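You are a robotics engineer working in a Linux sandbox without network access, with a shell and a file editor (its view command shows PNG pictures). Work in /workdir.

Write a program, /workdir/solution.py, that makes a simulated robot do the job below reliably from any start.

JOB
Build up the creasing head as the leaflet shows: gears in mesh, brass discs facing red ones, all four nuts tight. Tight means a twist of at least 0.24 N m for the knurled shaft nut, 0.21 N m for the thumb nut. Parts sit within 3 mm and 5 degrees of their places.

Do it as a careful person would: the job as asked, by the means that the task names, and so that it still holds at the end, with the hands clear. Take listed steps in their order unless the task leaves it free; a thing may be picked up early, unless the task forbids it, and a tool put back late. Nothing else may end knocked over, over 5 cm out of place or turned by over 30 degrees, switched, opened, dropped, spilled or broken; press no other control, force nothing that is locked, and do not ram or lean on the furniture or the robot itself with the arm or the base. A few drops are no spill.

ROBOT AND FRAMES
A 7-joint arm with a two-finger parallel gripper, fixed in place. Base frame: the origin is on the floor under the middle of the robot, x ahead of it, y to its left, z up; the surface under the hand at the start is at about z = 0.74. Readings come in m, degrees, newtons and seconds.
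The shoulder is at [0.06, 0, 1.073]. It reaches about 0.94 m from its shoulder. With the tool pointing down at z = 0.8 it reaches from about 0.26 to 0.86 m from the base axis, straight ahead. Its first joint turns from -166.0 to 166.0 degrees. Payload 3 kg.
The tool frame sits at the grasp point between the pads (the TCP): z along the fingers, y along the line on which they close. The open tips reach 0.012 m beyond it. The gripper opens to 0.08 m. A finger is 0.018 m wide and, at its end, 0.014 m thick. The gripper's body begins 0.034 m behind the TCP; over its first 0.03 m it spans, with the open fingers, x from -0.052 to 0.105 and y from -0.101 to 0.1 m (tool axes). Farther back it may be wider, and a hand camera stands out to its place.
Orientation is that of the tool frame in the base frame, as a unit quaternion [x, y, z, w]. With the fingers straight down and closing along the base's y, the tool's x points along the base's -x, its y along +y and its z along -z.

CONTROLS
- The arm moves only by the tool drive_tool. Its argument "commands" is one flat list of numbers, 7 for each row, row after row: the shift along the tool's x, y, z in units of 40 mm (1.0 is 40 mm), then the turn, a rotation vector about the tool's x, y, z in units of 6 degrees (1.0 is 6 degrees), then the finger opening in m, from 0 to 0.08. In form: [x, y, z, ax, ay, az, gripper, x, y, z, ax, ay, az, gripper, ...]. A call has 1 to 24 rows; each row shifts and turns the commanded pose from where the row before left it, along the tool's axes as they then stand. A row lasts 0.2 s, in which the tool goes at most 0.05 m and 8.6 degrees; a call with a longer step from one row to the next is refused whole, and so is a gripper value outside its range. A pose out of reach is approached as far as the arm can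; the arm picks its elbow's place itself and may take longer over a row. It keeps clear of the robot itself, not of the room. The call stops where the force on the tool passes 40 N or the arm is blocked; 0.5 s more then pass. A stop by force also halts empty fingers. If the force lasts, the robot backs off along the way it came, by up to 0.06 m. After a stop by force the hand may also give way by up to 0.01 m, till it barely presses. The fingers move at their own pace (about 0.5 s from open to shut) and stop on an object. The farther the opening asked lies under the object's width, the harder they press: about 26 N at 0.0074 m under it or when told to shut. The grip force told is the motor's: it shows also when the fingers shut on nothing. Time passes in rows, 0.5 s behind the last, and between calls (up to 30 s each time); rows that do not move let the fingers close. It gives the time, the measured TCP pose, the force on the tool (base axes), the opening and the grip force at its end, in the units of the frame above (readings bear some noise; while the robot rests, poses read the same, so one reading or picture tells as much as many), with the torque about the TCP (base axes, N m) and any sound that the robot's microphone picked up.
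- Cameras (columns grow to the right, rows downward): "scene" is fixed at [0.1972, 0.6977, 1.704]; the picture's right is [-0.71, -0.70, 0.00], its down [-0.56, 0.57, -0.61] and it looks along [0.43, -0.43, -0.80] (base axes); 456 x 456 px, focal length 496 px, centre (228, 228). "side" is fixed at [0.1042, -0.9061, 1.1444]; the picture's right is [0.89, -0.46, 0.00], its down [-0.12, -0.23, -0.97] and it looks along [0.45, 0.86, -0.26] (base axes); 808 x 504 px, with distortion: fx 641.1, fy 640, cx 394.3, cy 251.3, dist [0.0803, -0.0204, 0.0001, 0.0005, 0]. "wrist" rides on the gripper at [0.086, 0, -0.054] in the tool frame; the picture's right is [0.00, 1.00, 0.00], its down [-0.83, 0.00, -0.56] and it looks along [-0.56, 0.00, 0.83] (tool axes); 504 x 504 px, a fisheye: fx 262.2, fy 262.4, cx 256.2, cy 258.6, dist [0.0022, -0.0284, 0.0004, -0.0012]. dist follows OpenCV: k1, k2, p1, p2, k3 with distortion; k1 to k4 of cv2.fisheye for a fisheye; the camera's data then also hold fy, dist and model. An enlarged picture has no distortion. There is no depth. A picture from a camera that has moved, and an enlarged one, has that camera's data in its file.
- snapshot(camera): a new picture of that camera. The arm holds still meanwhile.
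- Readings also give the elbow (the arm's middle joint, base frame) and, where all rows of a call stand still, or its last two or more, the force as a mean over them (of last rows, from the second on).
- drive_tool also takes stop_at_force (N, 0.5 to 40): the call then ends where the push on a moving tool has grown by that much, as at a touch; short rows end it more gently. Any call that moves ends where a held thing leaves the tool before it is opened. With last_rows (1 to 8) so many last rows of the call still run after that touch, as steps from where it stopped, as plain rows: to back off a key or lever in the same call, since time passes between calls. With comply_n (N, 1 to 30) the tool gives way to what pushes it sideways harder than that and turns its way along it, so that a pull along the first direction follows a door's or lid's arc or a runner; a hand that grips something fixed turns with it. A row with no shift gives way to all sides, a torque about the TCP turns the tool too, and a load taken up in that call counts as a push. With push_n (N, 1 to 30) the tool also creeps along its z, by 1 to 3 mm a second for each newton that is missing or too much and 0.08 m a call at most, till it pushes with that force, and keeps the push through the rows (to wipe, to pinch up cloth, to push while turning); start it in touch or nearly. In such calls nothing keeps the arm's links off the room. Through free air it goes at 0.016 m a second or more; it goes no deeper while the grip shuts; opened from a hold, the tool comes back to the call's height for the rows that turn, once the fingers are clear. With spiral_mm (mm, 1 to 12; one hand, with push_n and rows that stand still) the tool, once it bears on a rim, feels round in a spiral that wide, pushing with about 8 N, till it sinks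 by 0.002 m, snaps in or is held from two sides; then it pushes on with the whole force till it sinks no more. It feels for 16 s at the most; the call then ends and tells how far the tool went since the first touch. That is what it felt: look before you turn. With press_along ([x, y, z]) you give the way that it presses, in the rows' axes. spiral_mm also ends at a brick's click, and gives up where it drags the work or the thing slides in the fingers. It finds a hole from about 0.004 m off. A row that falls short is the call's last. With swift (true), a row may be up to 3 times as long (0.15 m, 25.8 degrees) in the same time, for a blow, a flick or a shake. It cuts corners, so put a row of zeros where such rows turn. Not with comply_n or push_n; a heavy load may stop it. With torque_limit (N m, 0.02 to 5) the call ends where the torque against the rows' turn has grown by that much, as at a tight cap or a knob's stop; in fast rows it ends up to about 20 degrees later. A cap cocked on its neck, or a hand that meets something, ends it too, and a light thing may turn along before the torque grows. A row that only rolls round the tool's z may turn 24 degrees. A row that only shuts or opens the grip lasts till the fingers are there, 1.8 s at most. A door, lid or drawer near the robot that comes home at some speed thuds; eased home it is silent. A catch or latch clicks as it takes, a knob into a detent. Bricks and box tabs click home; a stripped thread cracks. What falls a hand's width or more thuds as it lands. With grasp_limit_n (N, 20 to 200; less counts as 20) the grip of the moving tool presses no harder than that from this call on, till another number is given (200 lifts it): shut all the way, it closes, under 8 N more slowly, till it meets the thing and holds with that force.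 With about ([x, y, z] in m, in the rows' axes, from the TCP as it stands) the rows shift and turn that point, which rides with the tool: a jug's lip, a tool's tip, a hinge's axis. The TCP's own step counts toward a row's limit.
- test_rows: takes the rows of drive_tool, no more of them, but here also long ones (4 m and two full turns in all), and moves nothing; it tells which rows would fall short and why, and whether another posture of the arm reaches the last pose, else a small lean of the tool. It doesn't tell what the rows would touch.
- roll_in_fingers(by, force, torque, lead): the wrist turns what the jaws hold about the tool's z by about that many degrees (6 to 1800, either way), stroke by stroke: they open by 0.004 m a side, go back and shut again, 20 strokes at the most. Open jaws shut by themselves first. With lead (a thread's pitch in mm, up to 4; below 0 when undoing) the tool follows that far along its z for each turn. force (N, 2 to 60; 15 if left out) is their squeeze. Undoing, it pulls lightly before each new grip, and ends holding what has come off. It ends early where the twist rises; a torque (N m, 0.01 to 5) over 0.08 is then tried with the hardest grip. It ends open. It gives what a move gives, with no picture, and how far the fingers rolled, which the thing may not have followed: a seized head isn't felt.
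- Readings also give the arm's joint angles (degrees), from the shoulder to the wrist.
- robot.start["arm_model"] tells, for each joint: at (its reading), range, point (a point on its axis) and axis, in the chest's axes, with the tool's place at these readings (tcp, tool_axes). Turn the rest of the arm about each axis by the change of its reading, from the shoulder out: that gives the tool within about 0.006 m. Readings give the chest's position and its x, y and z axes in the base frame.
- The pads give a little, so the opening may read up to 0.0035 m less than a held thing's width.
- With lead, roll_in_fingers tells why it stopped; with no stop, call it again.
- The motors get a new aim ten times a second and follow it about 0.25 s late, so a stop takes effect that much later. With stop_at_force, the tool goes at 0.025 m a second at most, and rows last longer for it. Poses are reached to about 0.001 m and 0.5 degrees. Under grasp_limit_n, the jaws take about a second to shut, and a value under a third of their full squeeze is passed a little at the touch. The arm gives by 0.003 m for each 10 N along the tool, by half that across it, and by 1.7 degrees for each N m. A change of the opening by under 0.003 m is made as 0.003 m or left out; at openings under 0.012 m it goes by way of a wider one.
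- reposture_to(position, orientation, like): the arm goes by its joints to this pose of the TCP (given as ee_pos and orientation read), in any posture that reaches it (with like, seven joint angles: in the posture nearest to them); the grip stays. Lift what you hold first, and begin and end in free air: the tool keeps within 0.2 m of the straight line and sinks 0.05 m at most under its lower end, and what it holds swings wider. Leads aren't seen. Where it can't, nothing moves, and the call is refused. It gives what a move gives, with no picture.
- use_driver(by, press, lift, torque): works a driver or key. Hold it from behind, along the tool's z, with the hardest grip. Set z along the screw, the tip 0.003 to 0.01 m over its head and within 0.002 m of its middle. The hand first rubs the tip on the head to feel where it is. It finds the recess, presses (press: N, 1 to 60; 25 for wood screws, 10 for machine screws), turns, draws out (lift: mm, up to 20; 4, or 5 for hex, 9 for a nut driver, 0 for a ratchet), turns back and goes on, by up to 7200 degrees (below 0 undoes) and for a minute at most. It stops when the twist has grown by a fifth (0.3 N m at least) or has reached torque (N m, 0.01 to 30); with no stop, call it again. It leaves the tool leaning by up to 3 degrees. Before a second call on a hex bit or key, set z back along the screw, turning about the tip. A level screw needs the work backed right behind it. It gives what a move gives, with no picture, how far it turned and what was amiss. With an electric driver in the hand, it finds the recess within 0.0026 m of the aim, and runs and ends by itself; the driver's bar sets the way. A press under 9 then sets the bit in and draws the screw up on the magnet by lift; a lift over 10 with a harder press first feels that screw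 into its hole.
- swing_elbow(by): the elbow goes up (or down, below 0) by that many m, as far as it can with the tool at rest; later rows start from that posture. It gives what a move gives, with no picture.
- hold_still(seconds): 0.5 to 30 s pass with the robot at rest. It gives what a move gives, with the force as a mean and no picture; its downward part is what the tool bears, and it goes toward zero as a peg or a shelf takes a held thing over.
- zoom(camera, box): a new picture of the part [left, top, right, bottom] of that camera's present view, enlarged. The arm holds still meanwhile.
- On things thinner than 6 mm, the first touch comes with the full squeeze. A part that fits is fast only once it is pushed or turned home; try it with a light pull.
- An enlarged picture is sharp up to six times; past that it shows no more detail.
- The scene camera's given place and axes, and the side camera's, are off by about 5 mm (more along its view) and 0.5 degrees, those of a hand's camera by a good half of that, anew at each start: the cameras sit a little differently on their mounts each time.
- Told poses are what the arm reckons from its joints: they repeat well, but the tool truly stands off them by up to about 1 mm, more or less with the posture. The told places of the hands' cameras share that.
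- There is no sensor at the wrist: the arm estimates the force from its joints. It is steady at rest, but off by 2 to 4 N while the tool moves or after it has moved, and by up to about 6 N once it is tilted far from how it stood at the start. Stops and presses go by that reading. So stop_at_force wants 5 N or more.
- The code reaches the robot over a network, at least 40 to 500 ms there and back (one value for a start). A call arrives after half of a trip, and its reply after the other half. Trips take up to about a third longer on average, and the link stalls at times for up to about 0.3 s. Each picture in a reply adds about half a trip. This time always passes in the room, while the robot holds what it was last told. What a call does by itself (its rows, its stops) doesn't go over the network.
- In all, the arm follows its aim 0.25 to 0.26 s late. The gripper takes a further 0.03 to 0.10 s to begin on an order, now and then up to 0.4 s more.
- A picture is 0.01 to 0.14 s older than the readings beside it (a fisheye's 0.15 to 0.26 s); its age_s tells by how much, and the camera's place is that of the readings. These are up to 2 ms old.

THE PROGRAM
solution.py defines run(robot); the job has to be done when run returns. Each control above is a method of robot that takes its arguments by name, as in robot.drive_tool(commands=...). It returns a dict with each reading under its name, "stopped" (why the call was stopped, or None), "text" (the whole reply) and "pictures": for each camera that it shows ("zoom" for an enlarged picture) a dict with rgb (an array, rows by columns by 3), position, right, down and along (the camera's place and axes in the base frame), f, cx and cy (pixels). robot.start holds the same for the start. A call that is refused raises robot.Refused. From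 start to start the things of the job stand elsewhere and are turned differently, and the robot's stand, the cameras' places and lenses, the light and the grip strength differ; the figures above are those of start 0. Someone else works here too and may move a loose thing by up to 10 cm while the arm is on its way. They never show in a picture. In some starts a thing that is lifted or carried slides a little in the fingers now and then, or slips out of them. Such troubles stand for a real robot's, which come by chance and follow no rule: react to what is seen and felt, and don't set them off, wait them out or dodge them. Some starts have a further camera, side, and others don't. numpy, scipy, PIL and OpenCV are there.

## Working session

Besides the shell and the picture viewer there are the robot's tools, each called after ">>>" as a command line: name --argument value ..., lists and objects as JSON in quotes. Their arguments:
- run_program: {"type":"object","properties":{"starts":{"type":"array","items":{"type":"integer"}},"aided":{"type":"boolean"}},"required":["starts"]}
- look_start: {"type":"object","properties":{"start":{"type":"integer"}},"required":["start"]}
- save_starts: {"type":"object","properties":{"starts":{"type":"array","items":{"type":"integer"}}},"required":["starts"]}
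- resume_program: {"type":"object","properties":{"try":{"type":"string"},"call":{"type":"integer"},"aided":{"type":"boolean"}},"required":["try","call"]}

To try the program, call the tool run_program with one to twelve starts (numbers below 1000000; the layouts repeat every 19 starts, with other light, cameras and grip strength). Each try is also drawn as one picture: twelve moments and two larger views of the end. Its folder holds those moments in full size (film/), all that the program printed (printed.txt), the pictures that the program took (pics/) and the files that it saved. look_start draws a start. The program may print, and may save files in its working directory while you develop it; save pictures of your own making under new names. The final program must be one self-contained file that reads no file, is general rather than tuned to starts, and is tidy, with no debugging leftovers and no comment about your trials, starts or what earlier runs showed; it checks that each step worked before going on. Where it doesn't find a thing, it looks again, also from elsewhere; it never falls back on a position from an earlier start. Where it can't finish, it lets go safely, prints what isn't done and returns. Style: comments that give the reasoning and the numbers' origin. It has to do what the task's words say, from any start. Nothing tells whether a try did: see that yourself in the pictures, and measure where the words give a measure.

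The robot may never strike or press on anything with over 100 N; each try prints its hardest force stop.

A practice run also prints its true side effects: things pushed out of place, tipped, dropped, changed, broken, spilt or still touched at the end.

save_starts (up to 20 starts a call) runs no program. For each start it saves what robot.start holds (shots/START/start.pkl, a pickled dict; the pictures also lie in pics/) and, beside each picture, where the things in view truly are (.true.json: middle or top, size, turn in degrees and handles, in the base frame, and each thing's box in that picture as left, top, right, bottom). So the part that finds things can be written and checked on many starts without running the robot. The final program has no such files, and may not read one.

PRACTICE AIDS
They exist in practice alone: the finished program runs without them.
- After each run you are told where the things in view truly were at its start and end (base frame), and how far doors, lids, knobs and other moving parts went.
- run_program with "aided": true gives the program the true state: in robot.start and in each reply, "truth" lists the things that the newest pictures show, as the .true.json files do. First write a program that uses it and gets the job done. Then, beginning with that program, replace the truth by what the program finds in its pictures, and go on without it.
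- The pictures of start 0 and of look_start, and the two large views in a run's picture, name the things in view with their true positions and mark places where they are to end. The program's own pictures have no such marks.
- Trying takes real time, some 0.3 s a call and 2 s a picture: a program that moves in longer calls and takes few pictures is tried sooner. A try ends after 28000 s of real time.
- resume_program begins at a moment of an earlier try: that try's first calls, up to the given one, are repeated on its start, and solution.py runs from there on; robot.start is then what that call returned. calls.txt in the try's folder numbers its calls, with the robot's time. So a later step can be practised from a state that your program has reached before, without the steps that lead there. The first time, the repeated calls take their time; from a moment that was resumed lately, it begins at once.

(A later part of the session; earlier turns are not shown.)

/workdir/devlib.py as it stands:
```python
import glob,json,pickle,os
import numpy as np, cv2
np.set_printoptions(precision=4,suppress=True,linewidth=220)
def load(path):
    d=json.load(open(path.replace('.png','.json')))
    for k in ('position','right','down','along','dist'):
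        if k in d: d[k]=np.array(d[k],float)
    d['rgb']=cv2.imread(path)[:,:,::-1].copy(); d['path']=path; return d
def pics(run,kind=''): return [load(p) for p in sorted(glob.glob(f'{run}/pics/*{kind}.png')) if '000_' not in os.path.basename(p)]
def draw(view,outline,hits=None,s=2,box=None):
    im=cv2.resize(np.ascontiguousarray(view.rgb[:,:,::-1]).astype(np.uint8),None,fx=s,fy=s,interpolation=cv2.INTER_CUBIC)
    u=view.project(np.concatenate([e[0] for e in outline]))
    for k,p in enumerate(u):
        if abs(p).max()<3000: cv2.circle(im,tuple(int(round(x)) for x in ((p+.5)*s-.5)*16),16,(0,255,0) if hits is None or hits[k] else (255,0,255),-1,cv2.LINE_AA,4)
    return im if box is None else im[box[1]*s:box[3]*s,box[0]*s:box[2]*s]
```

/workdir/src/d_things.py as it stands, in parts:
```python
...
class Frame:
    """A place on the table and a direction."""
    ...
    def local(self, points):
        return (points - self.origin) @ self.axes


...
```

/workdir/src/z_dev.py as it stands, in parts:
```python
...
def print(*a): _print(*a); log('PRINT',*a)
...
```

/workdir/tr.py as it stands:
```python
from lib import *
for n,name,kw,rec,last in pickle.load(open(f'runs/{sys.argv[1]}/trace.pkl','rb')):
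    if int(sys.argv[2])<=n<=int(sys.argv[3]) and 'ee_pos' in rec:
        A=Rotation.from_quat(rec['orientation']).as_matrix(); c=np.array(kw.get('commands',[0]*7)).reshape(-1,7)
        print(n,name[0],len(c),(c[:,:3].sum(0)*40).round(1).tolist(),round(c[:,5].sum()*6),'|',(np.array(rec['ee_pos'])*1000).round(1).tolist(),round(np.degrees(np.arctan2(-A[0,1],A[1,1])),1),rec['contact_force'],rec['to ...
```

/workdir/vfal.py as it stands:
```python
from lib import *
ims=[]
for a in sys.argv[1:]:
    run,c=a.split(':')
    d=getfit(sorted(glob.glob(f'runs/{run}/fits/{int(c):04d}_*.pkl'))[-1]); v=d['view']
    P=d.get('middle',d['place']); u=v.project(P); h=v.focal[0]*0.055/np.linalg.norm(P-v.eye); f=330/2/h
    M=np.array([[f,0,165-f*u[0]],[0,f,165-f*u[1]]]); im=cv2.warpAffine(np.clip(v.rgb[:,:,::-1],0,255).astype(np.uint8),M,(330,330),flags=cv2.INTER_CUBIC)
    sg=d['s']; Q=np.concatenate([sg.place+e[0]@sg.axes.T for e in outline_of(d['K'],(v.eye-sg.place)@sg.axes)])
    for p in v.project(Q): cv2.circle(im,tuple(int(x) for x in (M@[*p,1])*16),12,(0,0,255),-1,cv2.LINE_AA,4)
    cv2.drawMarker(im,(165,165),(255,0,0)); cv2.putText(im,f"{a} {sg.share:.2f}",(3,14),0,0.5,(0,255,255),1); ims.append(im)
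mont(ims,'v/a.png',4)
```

```bash
cd /workdir; cat src/e_bench.py src/c_body.py
```

```text
# ---------------------------------------------------------------- room for the hand
LEAST_ROOM = -2.5 * MM      # in the tightest spots, half of the margins may be given up
TILTS = (-26, 42)           # between these, the hand clears the table when the fingertips touch it
FRONT_STEP = 5 * MM
FRONT_X, FRONT_Y = np.arange(-0.4, -0.08, FRONT_STEP), np.arange(-0.4, 0.4, FRONT_STEP)


def column(foot, radius, low, high):
    """Points on an upright cylinder, under 6 mm apart round it and 12 mm apart along it."""
    angles = np.linspace(0, 2 * np.pi, int(radius / MM) + 4, endpoint=False)
    rim = foot + radius * np.stack([np.cos(angles), np.sin(angles), 0 * angles], 1)
    return (rim + np.arange(high, low, -12 * MM)[:, None, None] * UP).reshape(-1, 3)


def slab(frame, half, top):
    """Points on the upper edges of a block."""
    x, y = (np.linspace(-h, h, int(h / (3 * MM)) + 2) for h in half)
    return np.concatenate([frame.at(x, side * half[1], top) for side in (-1, 1)]
                          + [frame.at(side * half[0], y, top) for side in (-1, 1)])


@dataclass(frozen=True)
class Grasp:
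    """How the hand stands at a part. In tight spots it may stay higher by `lift`, or stand
    off along the closing line by `aside`, so that one finger draws the part in. A fallen ring
    is stood up by tilting the hand on by `swing`."""
    yaw: float
    tilt: float = 0.0
    opening: float = OPEN
    lift: float = 0.0
    aside: float = 0.0
    swing: float = 0.0

    @property
    def axes(self):
        return facing(self.yaw, self.tilt)

    @property
    def plain(self):
        return not (self.tilt or self.lift or self.aside or self.swing)

    def place(self, spot):
        """The TCP with the pads' ends round `spot` and their lowest corner just off the table."""
        _, y, z = self.axes.T
        height = -z[2] * TIP_LENGTH + np.hypot(*z[:2]) * 9 * MM + TIP_GAP + self.lift
        return spot - 6 * MM * z * [1, 1, 0] + self.aside * y + height * UP


def shallow_lift(kind):
    """The pads keep 6 mm of a part; the brass disc's rib lies 7 mm under its top."""
    return kind.height - TIP_GAP - (8.6 * MM if kind is BRASS else 6 * MM)


class Bench:
    """What is known of the table: the base, how far it is built up, the leaflet, the parts."""

    def __init__(self, base, shoulder):
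        self.base, self.shoulder, self.swivel = base, shoulder, 0.0
        self.leaflet = None
        self.parts = []
        self.stack = {-1: WASHER_TOP, 1: WASHER_TOP}
        self.bridged = False
        self.blocked = []       # poses at which the arm has met something unknown
        self.bare = np.zeros((len(FRONT_X), len(FRONT_Y)), bool)

    @property
    def front(self):
        """The table in front of the base; `bare` tells where it was last seen so."""
        return self.base.at(FRONT_X[:, None], FRONT_Y, 0)

    def take_in(self, plan):
        """Brings the list of parts up to date with a new picture."""
        found = plan.rings() + plan.bars()

        def outdated(old):
            for new in found:
                apart = distance(new.place, old.place)
                if old.kind is new.kind and (old.kind is BAR or apart < 1.5 * old.kind.radius):
                    return apart > 1.5 * new.doubt or new.doubt < 1.3 * old.doubt
            seen, bare = plan.at(column(old.place, 0.75 * old.kind.radius, 0, 1 * MM))
            return bare.sum() > 0.6 * len(seen)

        def within_bar(part):
            """The bar's end with its hole can pass for a nut."""
            return part.kind is not BAR and any(
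                np.all(np.abs(Frame(bar.place, bar.yaw).local(part.place)) < (BAR_HALF, BAR.radius, 3 * MM))
                for bar in parts if bar.kind is BAR)

        parts = [part for part in self.parts if not outdated(part)] + found
        self.parts = distinct([part for part in parts if not within_bar(part)])
        seen, bare = plan.at(self.front)
        self.bare[seen] = bare[seen]

    def built_up(self, part):
        """The bench at its fullest when that part's turn comes."""
        later = copy(self)
        later.parts, later.stack, later.bridged = [part], {-1: STACK_TOP, 1: STACK_TOP}, part.kind is THUMB_NUT
        return later

    def hides(self, eye, points, plate):
        hidden = self.base.hides(eye, points, max(self.stack.values()), plate)
        return hidden | leaflet_hides(self.leaflet, eye, points) if self.leaflet else hidden

    def free_spots(self, kind, near):
        """Where a part could be put down: in front of the base, within easy reach, with bare
        table all round it. The nearest come first. The bar is to lie along the base."""
        taken = ~self.bare
        for x, y, _ in self.base.local(self.loose_points()):
            taken[np.abs(FRONT_X - x) < FRONT_STEP] |= np.abs(FRONT_Y - y) < FRONT_STEP
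        free = cv2.distanceTransform(np.pad(np.uint8(~taken), 1), cv2.DIST_L2, 5)[1:-1, 1:-1] * FRONT_STEP
        if kind is BAR:
            free = cv2.erode(free, np.ones((1, int(2 * (BAR_HALF - BAR.radius) / FRONT_STEP))))
        spots, free = self.front[::3, ::3].reshape(-1, 3), free[::3, ::3].ravel() - kind.radius
        reach = np.linalg.norm((spots - self.shoulder)[:, :2], axis=1)
        good = (free > 10 * MM) & (reach > 0.36) & (reach < 0.7) & (self.base.local(spots)[:, 0] < -0.14)
        cost = np.linalg.norm(spots - near, axis=1) + 20 * np.maximum(35 * MM - free, 0)
        return spots[good][np.argsort(cost[good])]

    def loose_points(self, without=None):
        points = [np.zeros((0, 3))]
        for part in self.parts:
            if part is without:
                continue
            if part.kind is BAR:
                points.append(slab(Frame(part.place, part.yaw), (BAR_HALF, BAR.radius), BAR.height))
            else:
                points.append(column(part.place, part.kind.radius, 5 * MM, part.height))
        return np.concatenate(points)

    def obstacles(self, without=None):
        """Points on all that stands on the table. Each thing is taken as solid from its top
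        down, so a pose that is free can also be reached from straight above."""
        base = self.base
        points = [self.loose_points(without), slab(base, PLATE_HALF, PLATE_TOP), slab(base, TAB_HALF, TAB_TOP)]
        for side in (-1, 1):
            shaft, post = base.at(0, side * SHAFT_Y, 0), base.at(0, side * POST_Y, 0)
            points += [column(shaft, SHAFT_RADIUS, PLATE_TOP, SHAFT_TOP),
                       column(shaft, RED.radius, PLATE_TOP, self.stack[side]),
                       column(post, POST_RADIUS, PLATE_TOP, POST_TOP), column(post, STUD_RADIUS, POST_TOP, STUD_TOP)]
            if self.stack[side] > WASHER_TOP:
                points.append(column(shaft, GEAR.radius, WASHER_TOP, WASHER_TOP + GEAR.height))
            if self.bridged:
                points.append(column(post, THUMB_NUT.radius, POST_TOP, STUD_TOP))
        if self.bridged:
            points += [slab(base, (BAR.radius, BAR_HALF), top) for top in np.arange(POST_TOP + BAR.height, 0, -0.02)]
        if self.leaflet:
            face = on_leaflet(np.linspace(-1, 1, 31)[:, None] * LEAFLET_HALF, np.linspace(0, LEAFLET_HEIGHT, 22))
            points.append(self.leaflet.at(*face.T))
        return np.concatenate(points)

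    def room(self, place, axes, opening, points, least=-1.0):
        """How much more room than it needs the robot has at a pose; the sum is cut short once
        that is under `least`. Fingers need 3 mm and the hand 5. A touch of the wrist or forearm
        isn't felt, so they need 5 mm with the elbow 4 degrees to either side as well."""
        if any(np.hypot(*(place - at)[:2]) < 25 * MM and place[2] < at[2] + 5 * MM and np.sum(axes * turned) > 2.8
               for at, turned in self.blocked):
            return -1.0
        room = min(lowest(HAND, place, axes) - self.base.origin[2] - 6 * MM,
                   gap(HAND, place, axes, points) - 5 * MM)
        if room > least:
            room = min(room, gap(fingers(opening), place, axes, points) - 3 * MM)
        for swivel in (self.swivel - 4, self.swivel + 4):
            if room > least:
                links = posture(self.shoulder, place, axes, swivel)
                if links is None:
                    return -1.0
                room = min(room, gap(WRIST, *links[0], points) - 5 * MM, gap(FOREARM, *links[1], points) - 5 * MM)
        return room

    def yaws(self, place, usual, step=7.5):
        """The yaws that the last joint allows there (-209..119 degrees, less a margin), in steps
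        from the usual one, the nearest first."""
        bearing = np.degrees(np.arctan2(*(place - self.shoulder)[1::-1]))
        yaws = usual + step * np.arange(-int(360 / step), int(360 / step) + 1)
        return sorted(yaws[(yaws > bearing - 105) & (yaws < bearing + 195)], key=lambda yaw: abs(yaw - usual))

    def roomiest(self, groups, spot):
        """Goes through groups of grasps, the most wanted first, till one has 3 mm of room to
        spare. A later group has to be clearly better. Gives the grasp, or None, and its room."""
        points = self.obstacles()
        best, most = None, LEAST_ROOM
        for group in groups:
            least = most + (1 * MM if best else 0)
            for grasp in group:
                room = self.room(grasp.place(spot), grasp.axes, grasp.opening, points, least)
                if room > least:
                    best, most, least = grasp, room, room + 0.2 * MM
                    if room > 3 * MM:
                        return best, most
            if most > 0.5 * MM and (best.plain or best.swing):
                break
        return best, most

    def righting(self, part, opening):
        """Grasps across a fallen ring from which tilting the hand stands it up, the least tilted
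        first. A ring that is let go leaning by under 27 degrees drops on its face: even the
        tallest topples only from 45 on."""
        grasps, tilts = [], sorted(range(TILTS[0], TILTS[1] + 1, 4), key=abs)
        for yaw, tilt in product(self.yaws(part.place, part.yaw, 180), tilts):
            level = wrap(tilt - part.lean * np.cos(np.radians(yaw - part.yaw)) - 10, 180) + 10
            end = np.clip(level, *TILTS)
            if abs(level - end) < 27:
                grasps.append(Grasp(yaw, tilt, opening, swing=end - tilt))
        return sorted(grasps, key=lambda grasp: abs(grasp.tilt) + abs(grasp.tilt + grasp.swing) - 2 * abs(grasp.swing))

    def grasp(self, part):
        """The best way to take a part: upright and deep if that can be done."""
        kind = part.kind
        if kind is BAR or part.lean > 45:
            yaws = self.yaws(part.place, part.yaw, 180 if kind is BAR else 90)
        else:
            yaws = self.yaws(part.place, self.base.yaw + 90)
        openings = [min(2 * kind.radius + extra, OPEN) for extra in (16 * MM, 9 * MM)]
        shallow, aside = shallow_lift(kind), OPEN / 2 - kind.radius - 6.5 * MM

        def groups():
            if part.lean:
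                yield from ([grasp] for grasp in self.righting(part, openings[0]))
            for lift, asides in ((0, [0]), (shallow, [0]), (shallow, [-aside, aside])):
                for tilt in range(0, 45, 4):
                    yield [Grasp(yaw, sign * tilt, opening, lift, off) for off in asides
                           for opening in ([OPEN] if off else openings)
                           for yaw in yaws for sign in ((1, -1) if tilt else (1,))]

        return self.roomiest(groups(), part.place)

    def drag(self, part):
        """For a part that the fingers cannot get round: a trail of (grasp, shift) on which a
        fingertip on its top draws it to, or towards, a place where it can be taken. Or None."""
        kind, points = part.kind, self.obstacles(without=part)
        if kind is BAR:
            yaws, takes = (self.yaws(part.place, part.yaw + turned, 180) for turned in (90, 0))
            tips, swerves = [(OPEN, 0)], [0]
            body = [-BAR_HALF, BAR_HALF, -BAR.radius, BAR.radius, -0.03, 0.03, 0]
        else:
            yaws, takes = (self.yaws(part.place, self.base.yaw, step) for step in (7.5, 15))
            # Standing 10 mm off the part's middle gains reach, and does not yet tip it.
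            tips = [(0, 0)] + [(OPEN, side * (FINGERTIP + off)) for off in (0, 10 * MM) for side in (-1, 1)]
            swerves = [0, -3, 3]
            body = [-kind.radius, kind.radius, -kind.radius, kind.radius, -0.03, 0.03, kind.radius]
        tilts, wide = sorted(range(-36, 37, 4), key=abs), min(2 * kind.radius + 16 * MM, OPEN)

        def room(grasp, by, least=LEAST_ROOM):
            return min(self.room(grasp.place(part.place + by), grasp.axes, grasp.opening, points, least), 3 * MM)

        def leeway(by):
            return min(gap(np.array([body]), part.place + by, turn("z", part.yaw), points), 4 * MM)

        def trail(touch, shifts):
            """The hand swerves on the way as it has to, and goes till it would get cramped."""
            steps, least = [(touch, np.zeros(3))], min(room(touch, 0), 0) - 0.3 * MM
            for by in shifts:
                touch = max((replace(touch, yaw=touch.yaw + swerve, tilt=touch.tilt + lean)
                             for swerve in swerves for lean in (0, -2, 2)), key=lambda grasp: room(grasp, by))
                if room(touch, by) < max(least, LEAST_ROOM):
                    break
                steps.append((touch, by))
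            return steps

        touches = [Grasp(yaw, tilt, opening, part.height - TIP_GAP, aside)
                   for tilt in tilts for opening, aside in tips for yaw in yaws]
        touches = sorted(touches, key=lambda touch: -room(touch, 0))[:4]
        touches = [touch for touch in touches if room(touch, 0) > LEAST_ROOM]
        if not touches:
            return None
        upright = [Grasp(yaw, 0, wide) for yaw in takes]
        askew = [Grasp(yaw, tilt, wide, shallow_lift(kind)) for tilt in tilts[:9] for yaw in takes]
        lengths, best, least = np.arange(5, 121, 5)[:, None] * MM, None, np.inf
        for grasps, wanted in ((upright, 2 * MM), (askew, -0.5 * MM)):
            for way in turn("z", self.base.yaw + np.arange(0, 360, 15)[:, None])[:, :, 0]:
                shifts = list(takewhile(lambda by: leeway(by) > leeway(0) - 0.5 * MM, lengths * way))
                count = next((count for count in range(4, len(shifts) + 1, 2)
                              if any(room(grasp, shifts[count - 1], wanted) > wanted for grasp in grasps)), 0)
                steps = max((trail(touch, shifts[:count]) for touch in touches), key=len)
                # A step that is left for a further drag counts as ten.
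                cost = count + 10 * (count + 1 - len(steps))
                if len(steps) > 2 and cost < least:
                    best, least = steps, cost
            if least <= len(lengths):
                break
        return best


# ---------------------------------------------------------------- the robot's body
def facing(yaw, tilt=0.0):
    """Tool axes with the fingers down. At yaw 0 the hand's camera is on the robot's side; the
    tilt turns about the closing line, so the pads stay upright, and lifts the camera."""
    return turn("z", yaw) @ np.diag([-1.0, 1.0, -1.0]) @ turn("y", tilt)


# Boxes (x from, x to, y from, y to, z from, z to, radius of the edges along z) in mm, measured
# in pictures of the arm. HAND is in the tool's axes. WRIST and FOREARM have their origin where
# joints 5 and 6 cross, z along joint 6, and x towards the tool's axis or along the forearm.
HAND = MM * np.array([
    (-21, 21, -101, 101, -55, -34, 0), (-27, 27, -102, 102, -80, -55, 0),
    (-32, 32, -103, 103, -106, -80, 0), (-52, -25, -16, 16, -82, -38, 0),
    (72, 107, -14, 14, -83, -46, 0), (20, 90, -5, 5, -98, -64, 0),
    (-44, 44, -44, 44, -290, -105, 44), (-34, 34, -88, 0, -148, -105, 12),
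    (-14, 14, 0, 104, -127, -100, 0)])
WRIST = MM * np.array([(-50, 100, -50, 50, -45, 45, 50), (10, 60, 0, 57, -44, 44, 0)])
FOREARM = MM * np.array([(-50, 50, -50, 50, 40, 90, 50), (-47, 47, -47, 47, 90, 131, 47),
                         (-230, 0, -40, 40, 45, 128, 0), (-400, -150, -56, 56, -56, 90, 0)])
FINGER = MM * np.array([(-9, 9, 0, 14, -6, 12, 0), (-10, 10, 0, 20, -16, -6, 0),
                        (-11, 11, 4, 27, -34, -16, 0)])
OPEN = 0.08
FINGERTIP = OPEN / 2 + 7 * MM   # from the TCP to the middle of an open finger's end
TIP_LENGTH = 13.3 * MM     # shut fingers touch the table with the TCP this far above it
TIP_GAP = 1.5 * MM         # kept over the table, as poses are reached to about 1 mm
# The links' lengths in robot.start["arm_model"].
UPPER_ARM, LOWER_ARM, ELBOW_OFFSET, WRIST_OFFSET, TOOL_LENGTH = 0.316, 0.384, 0.0825, 0.088, 0.207
LONGEST_REACH = 0.714      # shoulder to wrist; at 0.719 the arm is straight and loses its elbow


def posture(shoulder, place, axes, swivel):
    """The frames of wrist and forearm, or None if out of reach. The swivel is how many degrees
    the elbow stands off its highest place, round the line from shoulder to wrist."""
    upper, lower = np.hypot(UPPER_ARM, ELBOW_OFFSET), np.hypot(LOWER_ARM, ELBOW_OFFSET)
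    z = axes[:, 2]
    hub = place - TOOL_LENGTH * z
    forearm = unit(hub - shoulder)
    ahead = unit(forearm * [1, 1, 0])
    for _ in range(6):
        # Joint 7 stands on the far side of the wrist, also where the forearm hangs straight down.
        out = forearm - (forearm @ z) * z
        out = unit(np.sign(out @ ahead) * out + 0.02 * (ahead - (ahead @ z) * z))
        wrist = hub - WRIST_OFFSET * out
        reach = np.linalg.norm(wrist - shoulder)
        line = (wrist - shoulder) / reach
        dip = np.arccos(min((lower ** 2 + reach ** 2 - upper ** 2) / (2 * lower * reach), 1.0))
        dip += np.arctan2(ELBOW_OFFSET, LOWER_ARM)
        up = unit(UP - line[2] * line)
        elbow = np.cos(np.radians(swivel)) * up + np.sin(np.radians(swivel)) * cross(line, up)
        forearm = np.cos(dip) * line - np.sin(dip) * elbow
    # Joint 7 cannot stand between 119 and 151 degrees; 8 more are kept free on each side.
    roll = np.degrees(np.arctan2(out @ axes[:, 1], -out @ axes[:, 0]))
    # Joint 6 bends back by 35 degrees at the most.
    if not 0.22 < reach < LONGEST_REACH or out @ ahead < 0.5 or 111 < roll < 159 or out @ forearm < -0.45:
        return None
    pin = cross(out, z)
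    return [(wrist, np.stack([x, cross(pin, x), pin], 1)) for x in (out, forearm)]


def fingers(opening):
    boxes = FINGER + np.array([0, 0, 1, 1, 0, 0, 0]) * opening / 2
    mirrored = boxes.copy()
    mirrored[:, 2:4] = -boxes[:, 3:1:-1]
    return np.concatenate([boxes, mirrored])


def gap(boxes, origin, axes, points):
    """The least distance from the boxes to the points; below 0 if one is inside."""
    low, high, radius, far = boxes[:, :6:2], boxes[:, 1:6:2], boxes[:, 6], 0.03
    points = (points - origin) @ axes
    points = points[np.all((points > low.min(0) - far) & (points < high.max(0) + far), 1)]
    if not len(points):
        return far
    over = np.abs(points[:, None] - (high + low) / 2) - (high - low) / 2
    x, y = over[..., 0] + radius, over[..., 1] + radius
    flat = np.hypot(np.maximum(x, 0), np.maximum(y, 0)) + np.minimum(np.maximum(x, y), 0) - radius
    z = over[..., 2]
    return np.min(np.hypot(np.maximum(flat, 0), np.maximum(z, 0)) + np.minimum(np.maximum(flat, z), 0))


def lowest(boxes, origin, axes):
    """The height of the boxes' lowest corner."""
    ends = boxes[:, :6].reshape(-1, 3, 2) * axes[2][:, None]
    return origin[2] + ends.min(2).sum(1).min()
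```

```bash
cd /workdir; sed -n '/== 18/,$p' runs/038_start128/log.txt | cut -c1-150 | head -70; python3 tr.py 038_start128 486 500
```

```text
[472 752s] == 18 start the shaft nut by the yellow label
[472 752s] choose shaft nut at [69.7, 92.7] doubt 2.7 yaw 172 tilt -16 op 50 lift 0 aside 0 swing 0 room 3.3
[475 760s]    hover shaft nut share 0.70 [-0.7, -1.2, 0.0] [0.0, 0.0]
[478 766s] draw_in z 0.017 reach 0.712
[478 766s] take width 0.0329 grip 29.2 z 0.7559 F [0.9, -0.6, 1.3] swivel 1
[478 766s] get_at shaft nut yaw 172 tilt -16 op 50 lift 0 aside 0 swing 0 room 3.3
[484 777s] set_down [-160.0, 20.0] z 0.7557
[484 777s] choose shaft nut at [-160.0, 20.0] doubt 8.0 yaw 90 tilt 0 op 50 lift 0 aside 0 swing 0 room 5.0
[488 783s]    hover shaft nut share 0.69 [1.0, -3.5, 0.0] [-0.0, -0.0]
[491 789s] draw_in z 0.015 reach 0.473
[491 789s] take width 0.0335 grip 29.3 z 0.7532 F [0.5, -0.3, -0.8] swivel 1
[491 789s] get_at shaft nut yaw 90 tilt 0 op 50 lift 0 aside 0 swing 0 room 5.0
[492 791s] PRINT Trying again: the shaft nut slipped out of the fingers.
[496 794s]   FALLEN shaft nut share 0.60 [-174.1, 16.8, 0.0] yaw -165 lean 90 1s
[496 794s] search shaft nut 1 True
[496 794s] choose shaft nut at [-174.1, 16.8] doubt 1.5 yaw 15 tilt -22 op 50 lift 0 aside 0 swing 64 room 5.0
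[499 800s] PRINT Trying again: the shaft nut is no longer where it was seen.
[505 807s]   FALLEN shaft nut share 0.65 [-174.4, 16.9, 0.0] yaw -165 lean 90 1s
[505 807s] search shaft nut 6 True
[505 807s] choose shaft nut at [-174.4, 16.9] doubt 1.5 yaw 15 tilt -22 op 50 lift 0 aside 0 swing 64 room 5.0
[508 813s] PRINT Trying again: the shaft nut is no longer where it was seen.
[514 820s]   FALLEN shaft nut share 0.44 [-173.4, 16.9, 0.0] yaw 16 lean 90 1s
[517 824s]   FALLEN shaft nut share 0.33 [190.7, 183.5, 4.9] yaw 2 lean 48 11s
[518 824s]   FALLEN shaft nut share 0.48 [194.2, 219.6, 8.5] yaw 1 lean 48 10s
[520 850s] lift_elbow 14.6 -> 0.2 moved [0.5, -0.7, 8.5]
[525 855s]   FALLEN shaft nut share 0.67 [197.4, 48.2, 3.4] yaw 2 lean 55 10s
[525 855s] search shaft nut 6 True
[525 855s] choose shaft nut at [197.4, 48.2] doubt 1.5 yaw 2 tilt -8 op 80 lift 7 aside -17 swing 0 room 0.8
[528 878s]    hover shaft nut share 0.32 [5.7, 0.3, -0.0] [-0.0, -0.0]
[528 878s]   FALLEN shaft nut share 0.52 [194.1, 48.8, 0.0] yaw 3 lean 44 10s
[532 897s]    hover shaft nut share 0.24 [6.3, 0.3, 0.0] [0.0, -0.0]
[532 897s]   FALLEN shaft nut share 0.56 [198.6, 43.5, 6.7] yaw 129 lean 71 12s
[535 913s] lift_elbow 3.6 -> 1.3 moved [0.6, -1.4, 0.9]
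[538 916s] lift_elbow 2.4 -> 2.3 moved [0.1, 0.2, -0.5]
[540 917s]    hover shaft nut share 0.28 [-5.3, 3.0, 0.0] [-0.0, 0.0]
[540 917s]   FALLEN shaft nut share 0.47 [208.6, 48.1, 8.0] yaw 119 lean 90 11s
[544 935s] PRINT Trying again: the fingers did not get round the shaft nut.
[553 950s]   FALLEN shaft nut share 0.28 [413.5, 8.9, 0.0] yaw 130 lean 90 1s
[555 958s] search shaft nut 1 False
[556 961s] lift_elbow -11.0 -> -0.2 moved [-0.5, -0.5, 0.4]
[559 964s]   FALLEN shaft nut share 0.66 [-174.1, 16.9, 0.0] yaw -165 lean 90 1s
[559 964s] search shaft nut 6 True
[559 964s] choose shaft nut at [-174.1, 16.9] doubt 1.5 yaw 15 tilt -22 op 50 lift 0 aside 0 swing 64 room 5.0
[562 970s] PRINT Trying again: the shaft nut is no longer where it was seen.
[568 976s]   FALLEN shaft nut share 0.68 [-174.2, 16.7, 0.0] yaw -165 lean 90 1s
[568 976s] search shaft nut 6 True
[568 976s] choose shaft nut at [-174.2, 16.7] doubt 1.5 yaw 15 tilt -22 op 50 lift 0 aside 0 swing 64 room 5.0
[571 983s] PRINT Trying again: the shaft nut is no longer where it was seen.
[577 989s]   FALLEN shaft nut share 0.69 [-174.2, 16.9, 0.0] yaw -165 lean 90 1s
[577 989s] search shaft nut 6 True
[577 989s] choose shaft nut at [-174.2, 16.9] doubt 1.5 yaw 15 tilt -22 op 50 lift 0 aside 0 swing 64 room 5.0
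[579 995s] lift_elbow -7.6 -> -0.3 moved [-0.4, -0.3, 0.2]
[579 995s] PRINT Trying again: the arm's way was not free.
[581 996s] choose shaft nut at [-174.2, 16.9] doubt 1.5 yaw 195 tilt -22 op 50 lift 0 aside 0 swing 64 room 2.8
[586 1012s] PRINT Trying again: the shaft nut is no longer where it was seen.
[592 1022s]   FALLEN shaft nut share 0.51 [-173.9, 15.5, 0.0] yaw 14 lean 90 1s
[592 1022s] search shaft nut 6 True
[592 1022s] choose shaft nut at [-173.9, 15.5] doubt 1.5 yaw 194 tilt -22 op 50 lift 0 aside 0 swing 64 room 2.2
[595 1037s] PRINT Trying again: the shaft nut is no longer where it was seen.
[601 1047s]   FALLEN shaft nut share 0.43 [-173.0, 17.1, 0.0] yaw 16 lean 90 1s
[611 1069s] search shaft nut 6 True
[611 1069s] choose shaft nut at [312.7, -505.6] doubt 14.1 NONE
[611 1069s] get_at shaft nut NONE
[611 1069s] PRINT STUCK 18 the hand cannot get at the shaft nut
486 d 11 [-1.2, 0.9, 0.2] 81 | [500.0, 170.3, 979.9] 89.8 [-0.5, -0.5, 0.7] 0.02 0.0499 
487 d 6 [0.0, 0.0, 180.2] 0 | [499.9, 170.2, 799.1] 90.0 [1.1, 0.0, -0.3] 0.21 0.0499 
489 d 1 [-0.4, -0.8, 0.5] 0 | [501.1, 170.4, 799.4] 90.2 [1.8, -0.4, -0.1] 0.11 0.0499 
490 d 12 [0.0, 0.0, 45.0] 0 | [500.8, 169.7, 753.4] 90.0 [0.4, -0.3, -0.6] 0.09 0.0499 
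491 d 1 [0.0, 0.0, 0.0] 0 | [500.6, 169.7, 753.2] 90.0 [0.5, -0.3, -0.8] 0.11 0.0335 
492 d 6 [0.0, 0.0, -225.2] 0 | [501.7, 169.9, 978.4] 90.0 [0.1, 0.2, 0.2] 0.02 0.0 in row 6: the held thing left th thud
493 d 1 [0.0, 0.0, 0.0] 0 | [501.5, 169.9, 978.4] 90.0 [0.1, 0.3, 0.2] 0.03 0.0797 
494 d 9 [-0.1, 0.0, -40.8] 69 | [501.6, 169.8, 1018.8] 20.9 [0.5, 0.6, -0.5] 0.03 0.0797 
497 d 3 [21.7, 2.5, 36.9] 6 | [484.3, 167.1, 980.1] 15.3 [0.6, -0.2, -0.6] 0.06 0.0496 
498 d 5 [66.6, 0.0, 164.9] 0 | [485.3, 165.7, 801.6] 15.2 [1.1, -0.2, -1.3] 0.1 0.0496 
500 d 5 [-66.5, -0.7, -165.0] 0 | [484.9, 166.0, 979.4] 15.3 [0.2, 0.6, -0.7] -0.07 0.0496 
```

View /workdir/runs/038_start128/film.png

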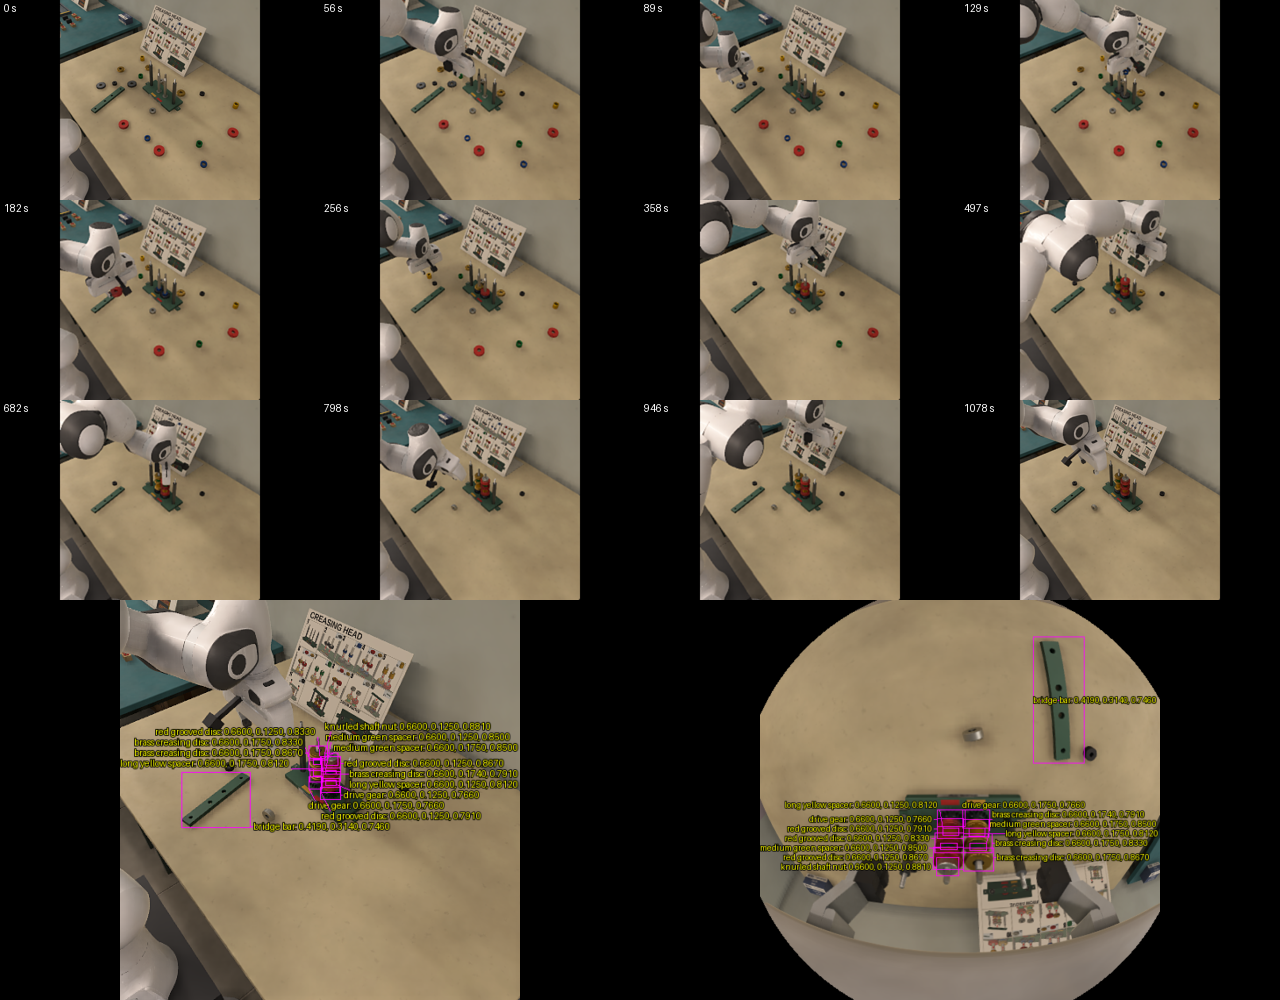

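```bash
cd /workdir; ls runs/038_start128/pics | grep -E "^(49[5-9]|50[0-9]|52[0-9]|540)" | grep png; python3 vfal.py 038_start128:496 038_start128:517 038_start128:525 038_start128:528; cp v/a.png v/b.png; python3 - <<'E'
from lib import *
ims=[cv2.imread(f'runs/038_start128/pics/{n}_wrist.png') for n in (499,524,611) if glob.glob(f'runs/038_start128/pics/{n}_wrist.png')]
top=cv2.imread('v/b.png'); bot=np.hstack(ims); w=max(top.shape[1],bot.shape[1])
pad=lambda a:np.pad(a,((0,0),(0,w-a.shape[1]),(0,0)))
cv2.imwrite('v/a.png',np.vstack([pad(top),pad(bot)]))
E
sed -n 75,280p src/d_things.py
```

```text
521_zoom.png
525_wrist.png
        return (points - self.origin) @ self.axes


class Base(Frame):
    def hides(self, eye, points, stack_top, plate):
        """Which points are behind the uprights as seen from `eye`, or in line with the plate."""
        eye, points = self.local(eye), self.local(points)
        rays = points - eye
        hidden = np.zeros(points.shape[:-1], bool)
        for z in (0.0, PLATE_TOP) if plate else ():
            foot = np.abs(eye + rays * ((z - eye[2]) / rays[..., 2:]))[..., :2] - 2 * MM
            hidden |= np.all(foot < PLATE_HALF, -1) | np.all(foot < TAB_HALF, -1)
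        columns = [(POST_Y, POST_RADIUS + 1 * MM, STUD_TOP), (SHAFT_Y, SHAFT_RADIUS, SHAFT_TOP),
                   (SHAFT_Y, RED.radius + 1 * MM, stack_top)]
        flat = rays[..., :2]
        for y, radius, top in columns:
            for side in (-1, 1):
                offset = np.array([0, side * y]) - eye[:2]
                share = flat @ offset / np.maximum(np.sum(flat ** 2, -1), 1e-9)
                share = np.clip(share, np.maximum((top - eye[2]) / rays[..., 2], 0), 1)
                hidden |= np.linalg.norm(flat * share[..., None] - offset, axis=-1) < radius + 2 * MM
        return hidden


def floor_grid(x, y, z):
    gx, gy = np.meshgrid(x, y, indexing="ij")
    return np.stack([gx, gy, np.full_like(gx, z)], -1)


def hand_hides(eye, points, place, axes, opening):
    """Which points the palm or a finger covers in the hand camera's picture."""
    eye, rays = (eye - place) @ axes, (points - eye) @ axes
    back = np.maximum(-rays[..., 0], 1e-6)
    hidden = eye[2] + rays[..., 2] * (eye[0] - 23 * MM) / back < -30 * MM
    for x in np.linspace(-12, 12, 5) * MM:
        y, z = (eye[k] + rays[..., k] * (eye[0] - x) / back for k in (1, 2))
        outside = np.abs(y) - opening / 2
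        hidden |= (z < 14 * MM) & (outside > -5 * MM) & (outside < np.clip(24 * MM - z, 17 * MM, 31 * MM))
    return hidden


def likeness(colour, tints):
    """0 to 1: how well the tints lie within the colour's bounds, with soft borders."""
    low, high = np.array(colour[::2], np.float32), np.array(colour[1::2], np.float32)
    inside = np.minimum(tints - low, high - tints) / np.float32([0.06, 0.06, 0.3])
    return np.clip(inside.min(-1) + 0.5, 0, 1)


def annulus(inner, outer, step):
    reach = np.arange(-np.ceil(outer / step), np.ceil(outer / step) + 1) * step
    radius = np.hypot(*np.meshgrid(reach, reach))
    return np.clip(np.minimum(radius - inner, outer - radius) / step + 0.5, 0, 1)


class Plan:
    """A picture redrawn as seen from straight above, in tints less the table's own."""
    STEP = 2 * MM
    LEVEL = 7 * MM      # half the height of most parts: there they show in place from any side

    def __init__(self, view, middle, half, hides):
        self.view = view
        span = np.arange(-half, half, self.STEP)
        self.grid = floor_grid(middle[0] + span, middle[1] + span, middle[2] + self.LEVEL)
        rgb, seen = view.colours(self.grid)
        rays = unit(self.grid - view.eye)
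        self.seen = seen & (rays @ view.axes[2] > 0.56) & (rays[..., 2] < -0.36) & ~hides(self.grid)
        self.tints = cv2.GaussianBlur(tint(rgb), (0, 0), 0.6)
        # The table fills most of the picture below the hand; its light varies from place to place.
        steep = self.seen & (rays[..., 2] < -0.7)
        self.usual = usual = np.median(self.tints[steep if steep.any() else self.seen], 0)
        table = np.float32(self.seen & self.like_table(self.tints - usual, 0.07))
        share = cv2.blur(table, (61, 61))[..., None]
        self.tints -= (cv2.blur(self.tints * table[..., None], (61, 61)) + 0.01 * usual) / (share + 0.01)
        self.table = self.seen & self.like_table(self.tints, 0.06)

    @staticmethod
    def like_table(tints, slack):
        return np.all(np.abs(tints[..., :2]) < slack, -1) & (np.abs(tints[..., 2]) < 0.7)

    def at(self, points):
        """Which of the points are in view, and which of them are bare table."""
        cells = np.rint((points - self.grid[0, 0])[..., :2] / self.STEP).astype(int)
        inside = np.all((cells >= 0) & (cells < len(self.grid)), -1)
        cells = tuple(np.moveaxis(cells * inside[..., None], -1, 0))
        return self.seen[cells] & inside, self.table[cells] & inside

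    def mean(self, values, kernel, window=np.s_[:, :]):
        """The mean over the kernel's seen cells, and their share."""
        seen, kernel = np.float32(self.seen[window]), np.float32(kernel / kernel.sum())
        share = cv2.filter2D(seen, -1, kernel, borderType=cv2.BORDER_CONSTANT)
        total = cv2.filter2D(values[window] * seen, -1, kernel, borderType=cv2.BORDER_CONSTANT)
        return total / np.maximum(share, 0.05), share

    def match(self, kind, like, cell):
        """Slides the ring's outline, drawn out as its height shows from here, round a cell.
        Gives the best score and the ring's place."""
        slant = (self.grid[cell] - self.view.eye)[:2] / (self.view.eye[2] - self.grid[cell][2])
        foot, top = -self.LEVEL * slant, (kind.height - self.LEVEL) * slant
        size = int((kind.radius + np.linalg.norm(top)) / self.STEP) + 6
        offsets = floor_grid(*[np.arange(-size, size + 1) * self.STEP] * 2, 0.0)[..., :2]
        share = np.clip((offsets - foot) @ (top - foot) / max(np.sum((top - foot) ** 2), 1e-9), 0, 1)
        out = np.linalg.norm(offsets - foot - share[..., None] * (top - foot), axis=-1) - kind.radius
        body = (out < -2 * MM) & (np.linalg.norm(offsets - top, axis=-1) > kind.bore + 1 * MM)
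        rim = (out > 2 * MM) & (out < 7 * MM)
        window = tuple(slice(max(c - size - 10, 0), c + size + 11) for c in cell)
        inner, seen = self.mean(like, body, window)
        outer, seen_rim = self.mean(self.table, rim, window)
        score = inner * outer * np.clip(seen / 0.8, 0, 1) * np.clip(seen_rim / 0.6, 0, 1)
        score = cv2.GaussianBlur(score, (0, 0), 0.8)
        score *= np.linalg.norm(self.grid[window] - self.grid[cell], axis=-1) < 20 * MM
        best = np.unravel_index(np.argmax(score), score.shape)
        return score[best], self.grid[window][best] - self.LEVEL * UP

    def doubt(self, place, score):
        """About how far off a place found in this picture is: a pixel's span, more if it fits badly."""
        ray = place - self.view.eye
        return (ray @ ray / -ray[2] / self.view.focal[0] + 0.5 * MM) / score ** 2

    def patches(self, kind):
        """How like the kind each cell is, and the cells where a patch of about its size stands out."""
        like = likeness(kind.colour, self.tints)
        inner, share = self.mean(like, annulus(kind.bore, 0.9 * kind.radius, self.STEP))
        outer, _ = self.mean(like, annulus(kind.radius + 2 * MM, kind.radius + 8 * MM, self.STEP))
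        rough = cv2.GaussianBlur((inner - outer) * np.clip(share / 0.7, 0, 1), (0, 0), 0.8)
        cells = np.argwhere((rough == cv2.dilate(rough, np.ones((15, 15)))) & (rough > 0.35))
        return like, sorted(map(tuple, cells), key=lambda cell: -rough[cell])

    def rings(self):
        """The rings in view: patches of a kind's colour and outline, with bare table round them."""
        found = []
        for kind in RINGS:
            like, cells = self.patches(kind)
            for cell in cells:
                score, place = self.match(kind, like, cell)
                if score > 0.6:
                    found.append(Part(kind, place, self.doubt(place, score)))
        return distinct(found)

    def bars(self):
        """The bar, if all of it is in view."""
        like = np.uint8((likeness(BAR.colour, self.tints) > 0.5) & self.seen)
        count, labels, stats, _ = cv2.connectedComponentsWithStats(like)
        found = []
        for label in np.flatnonzero(stats[1:count, 4] * self.STEP ** 2 > 0.8 * BAR_HALF * 2 * BAR.radius) + 1:
            points = self.grid[labels == label]
            middle = points.mean(0)
            along, across = np.linalg.svd(points - middle, full_matrices=False)[2][:2]
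            ends, sides = (np.percentile((points - middle) @ way, [0.3, 99.7]) for way in (along, across))
            if abs(np.ptp(ends) - 2 * BAR_HALF - 5 * MM) < 15 * MM and np.ptp(sides) < 55 * MM:
                place = middle + ends.mean() * along - self.LEVEL * UP
                found.append(Part(BAR, place, self.doubt(place, 0.8), np.degrees(np.arctan2(along[1], along[0]))))
        return found


def distinct(parts):
    """Of parts found at one place, the surest."""
    kept = []
    for part in sorted(parts, key=lambda part: part.doubt):
        if all(distance(part.place, other.place) > 0.7 * (part.kind.radius + other.kind.radius)
               for other in kept):
            kept.append(part)
    return kept


def on_leaflet(along, up):
    """Points on the leaflet's face, in its own frame: an A3 sheet that leans back by 30 degrees."""
    along, up = np.broadcast_arrays(along, up)
    return np.stack([up * np.sin(LEAFLET_LEAN), along, up * np.cos(LEAFLET_LEAN)], -1).reshape(-1, 3)


def leaflet_hides(leaflet, eye, points):
    """Which points lie under the leaflet and its stand, or behind it, with 12 mm to spare."""
    x, y, _ = np.moveaxis(leaflet.local(points), -1, 0)
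    face = leaflet.axes @ turn("y", np.degrees(LEAFLET_LEAN))
    eye, rays = (eye - leaflet.origin) @ face, (points - eye) @ face
    share = -eye[0] / np.where(np.abs(rays[..., :1]) > 1e-9, rays[..., :1], 1e-9)
    _, along, up = np.moveaxis(eye + share * rays, -1, 0)
    half = LEAFLET_HALF + 12 * MM
    behind = (np.abs(along) < half) & (up < LEAFLET_HEIGHT + 12 * MM) & (np.abs(share[..., 0] - 0.5) < 0.5)
    return behind | (x > 0) & (np.abs(y) < half)


def find_leaflet(plans, base):
    """The leaflet's frame, or None: where white paper lies just inside its edges and not outside."""
    def border(inset):
        half, low = LEAFLET_HALF - inset, np.linspace(0.02, 0.18, 7)
        return np.concatenate([on_leaflet(np.linspace(-half, half, 14), inset),
                               on_leaflet(-half, low), on_leaflet(half, low)])

    strips = np.concatenate([border(inset * MM) for inset in (4, 12, -4, -12)])
    best, score = np.array([0.2, 0.0, 0.0]), 0.0
    for span, step in (((0.12, 0.51, 24), (0.012, 0.015, 4)), ((0.012, 0.021, 4), (0.003, 0.003, 1))):
        tries = np.stack(np.meshgrid(*[np.arange(-s, s + d / 2, d) for s, d in zip(span, step)]), -1)
        tries = tries.reshape(-1, 3) + best
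        points = base.at(*tries.T[:2], 0)[:, None] + strips @ turn("z", base.yaw + tries[:, 2:]).swapaxes(1, 2)
        white, count = np.zeros(points.shape[:2]), np.zeros(points.shape[:2])
        for plan in plans:
            rgb, seen = plan.view.colours(points)
            white += seen * likeness(PAPER, tint(rgb) - plan.usual)
            count += seen
        inside, outside = np.split(white / np.maximum(count, 1), 2, 1)
        scores = inside.mean(1) - outside.mean(1)
        best, score = tries[np.argmax(scores)], scores.max()
    return Frame(base.at(*best[:2], 0), base.yaw + best[2]) if score > 0.3 else NoneTraceback (most recent call last):
  File "<stdin>", line 3, in <module>
    return _nx.concatenate(arrs, 1, dtype=dtype, casting=casting)
           ~~~~~~~~~~~~~~~^^^^^^^^^^^^^^^^^^^^^^^^^^^^^^^^^^^^^^^
ValueError: need at least one array to concatenate
```

View /workdir/v/a.png

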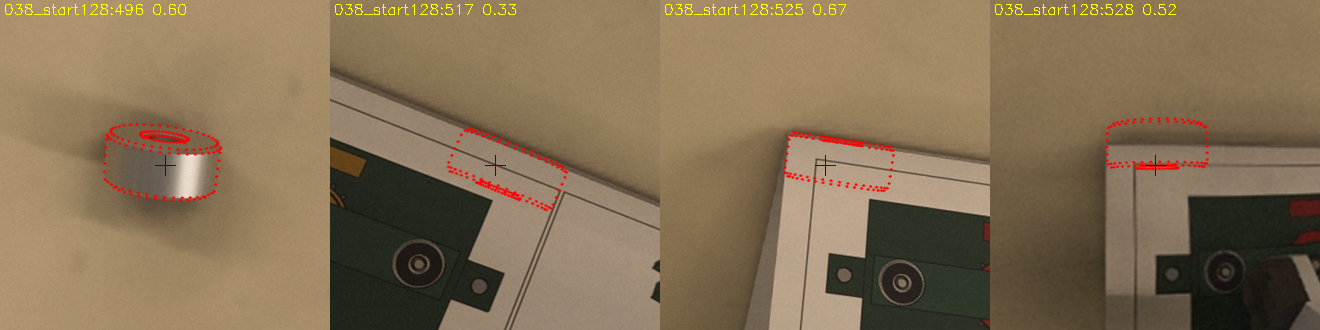

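```bash
cd /workdir; cat lib.py | head -60; cat t_leaf3.py; python3 - <<'E'
from lib import *
import pickle
for n in sorted(glob.glob('runs/03[258]_*/state1.pkl')):
    d=pickle.load(open(n,'rb')); b=Frame(*d['base']); L=d['leaflet']
    print(n.split('/')[1], None if L is None else ((b.local(np.array(L[0]))*1000).round().tolist(), round(L[1]-b.yaw,1)))
E
```

```text
from devlib import *; from mont import mont
import sys
for f in sorted(glob.glob('/workdir/src/[a-i]_*.py')): exec(open(f).read())
cal=pickle.load(open('/workdir/cal.pkl','rb'))
KINDS={k.name:k for k in RINGS+(BAR,)}
MP=np.array([0.0862,0,-0.0541]); MA=Rotation.from_matrix([[0,1,0],[-0.8268,0,-0.5626],[-0.5626,0,0.8268]]).as_matrix()
def tool(v):
    axes=v.told_axes.T@MA; return v.told_eye-axes@MP,axes
def show(v,kind,s,sc=1):
    o=[(s.place+e[0]@s.axes.T,) for e in outline_of(kind,(v.eye-s.place)@s.axes)]
    return draw(v,o,None,sc)
def getfit(path):
    d=pickle.load(open(path,'rb')); v=View(d['picture']); v.eye=d['eye']; v.axes=d['axes']; d['view']=v; d['K']=KINDS[d['kind']]
    if 'off' in d:
        off=d['off']; d['guess']=d['place']; d['place'],d['paxes']=d['place']+d['paxes']@off[:3],d['paxes']@Rotation.from_euler('YZ',off[3:],degrees=True).as_matrix()
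    d['s']=Sighting(d['place'],d['paxes'],None,None,d['share']); d['path']=path
    return d
def crop(d,s=None,size=400,overlay=True,gain=1.0):
    v=d['view']; s=s or d['s']; k=d['K']; P=np.concatenate([s.place+e[0]@s.axes.T for e in outline_of(k,(v.eye-s.place)@s.axes)])
    u=v.project(P); u=u[u[:,0]>-1e3]; c=(u.min(0)+u.max(0))/2; h=np.ptp(u,axis=0).max()*0.62; f=size/2/h
    M=np.array([[f,0,size/2-f*c[0]],[0,f,size/2-f*c[1]]]); im=cv2.warpAffine(np.clip(v.rgb[:,:,::-1]*gain,0,255).astype(np.uint8),M,(size,size),flags=cv2.INTER_CUBIC)
    if overlay:
        for p in u: cv2.circle(im,tuple(int(x) for x in (M@[*p,1])*16),16,(0,255,0),-1,cv2.LINE_AA,4)
    cv2.putText(im,f"{os.path.basename(d['path'])[:-4]} {s.share:.2f}",(3,14),0,0.45,(0,255,255),1)
    return im
def state(path):
    d=pickle.load(open(path,'rb')); b=Bench(Base(*d['base']),np.array([.06,0,1.073])); b.leaflet=d['leaflet'] and Frame(*d['leaflet']); b.parts=[Part(KINDS[n],*r) for n,*r in d['parts']]
    b.stack=d['stack']; b.bridged=d['bridged']; b.bare=d['bare']; return b
from t_det import *
PP=pickle.load(open('parts.pkl','rb'))
for n in range(19):
    q=cal[n]; L=Base(*PP[n][1]); base=Base([*q[6:8],q[8]-PLATE_TOP],q[9]); row=[]
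    for p in pics(f'surv/{n}','wrist')[:3]:
        v=View(p,q[:6])
        if base.local(v.eye)[1]<0.1: continue
        y=np.linspace(-.12,.15,30)
        a=np.median(tint(v.colours(L.at(0.003,y,0.005))[0]),0); t=np.median(tint(v.colours(L.at(-0.04,y,0.0))[0]),0)
        b=np.percentile(tint(v.colours(L.at(np.linspace(.0,.05,12)[:,None],y,np.linspace(0,.0866,12)[:,None]))[0]).reshape(-1,3),80,0)
        print(n,(a-t).round(2),(b-t).round(2),end=' | ' if n%2==0 else '\n')
032_start101 ([182.0, 246.0, 0.0], np.float64(-4.0))
032_start104 ([203.0, 267.0, 0.0], np.float64(1.0))
032_start108 ([191.0, 249.0, -1.0], np.float64(4.0))
032_start111 ([167.0, 216.0, 0.0], np.float64(2.0))
032_start95 ([176.0, 351.0, 2.0], np.float64(0.0))
032_start96 ([185.0, 240.0, -0.0], np.float64(1.0))
035_start102 ([188.0, 282.0, 0.0], np.float64(4.0))
035_start103 ([182.0, 357.0, 0.0], np.float64(-8.0))
035_start105 ([188.0, 345.0, -1.0], np.float64(3.0))
035_start106 ([185.0, 258.0, 1.0], np.float64(2.0))
035_start107 ([206.0, 252.0, 0.0], np.float64(0.0))
035_start109 ([197.0, 246.0, 2.0], np.float64(3.0))
035_start110 ([209.0, 231.0, 3.0], np.float64(2.0))
035_start113 ([191.0, 336.0, 1.0], np.float64(4.0))
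035_start120 ([182.0, 246.0, 1.0], np.float64(-4.0))
035_start97 ([200.0, 231.0, 0.0], np.float64(-2.0))
035_start98 ([173.0, 240.0, 1.0], np.float64(7.0))
035_start99 ([164.0, 330.0, 1.0], np.float64(1.0))
038_start114 ([176.0, 354.0, 2.0], np.float64(-0.0))
038_start115 ([185.0, 240.0, 3.0], np.float64(1.0))
038_start117 ([173.0, 237.0, 2.0], np.float64(8.0))
038_start118 ([164.0, 330.0, 1.0], np.float64(1.0))
038_start119 ([134.0, 354.0, 1.0], np.float64(15.0))
038_start121 ([191.0, 282.0, 2.0], np.float64(5.0))
038_start122 ([179.0, 357.0, 1.0], np.float64(-8.0))
038_start123 ([203.0, 267.0, -0.0], np.float64(1.0))
038_start126 ([206.0, 246.0, -1.0], np.float64(1.0))
038_start128 ([197.0, 246.0, 1.0], np.float64(3.0))
038_start131 ([209.0, 288.0, 1.0], np.float64(0.0))
038_start132 ([191.0, 336.0, -0.0], np.float64(4.0))
```

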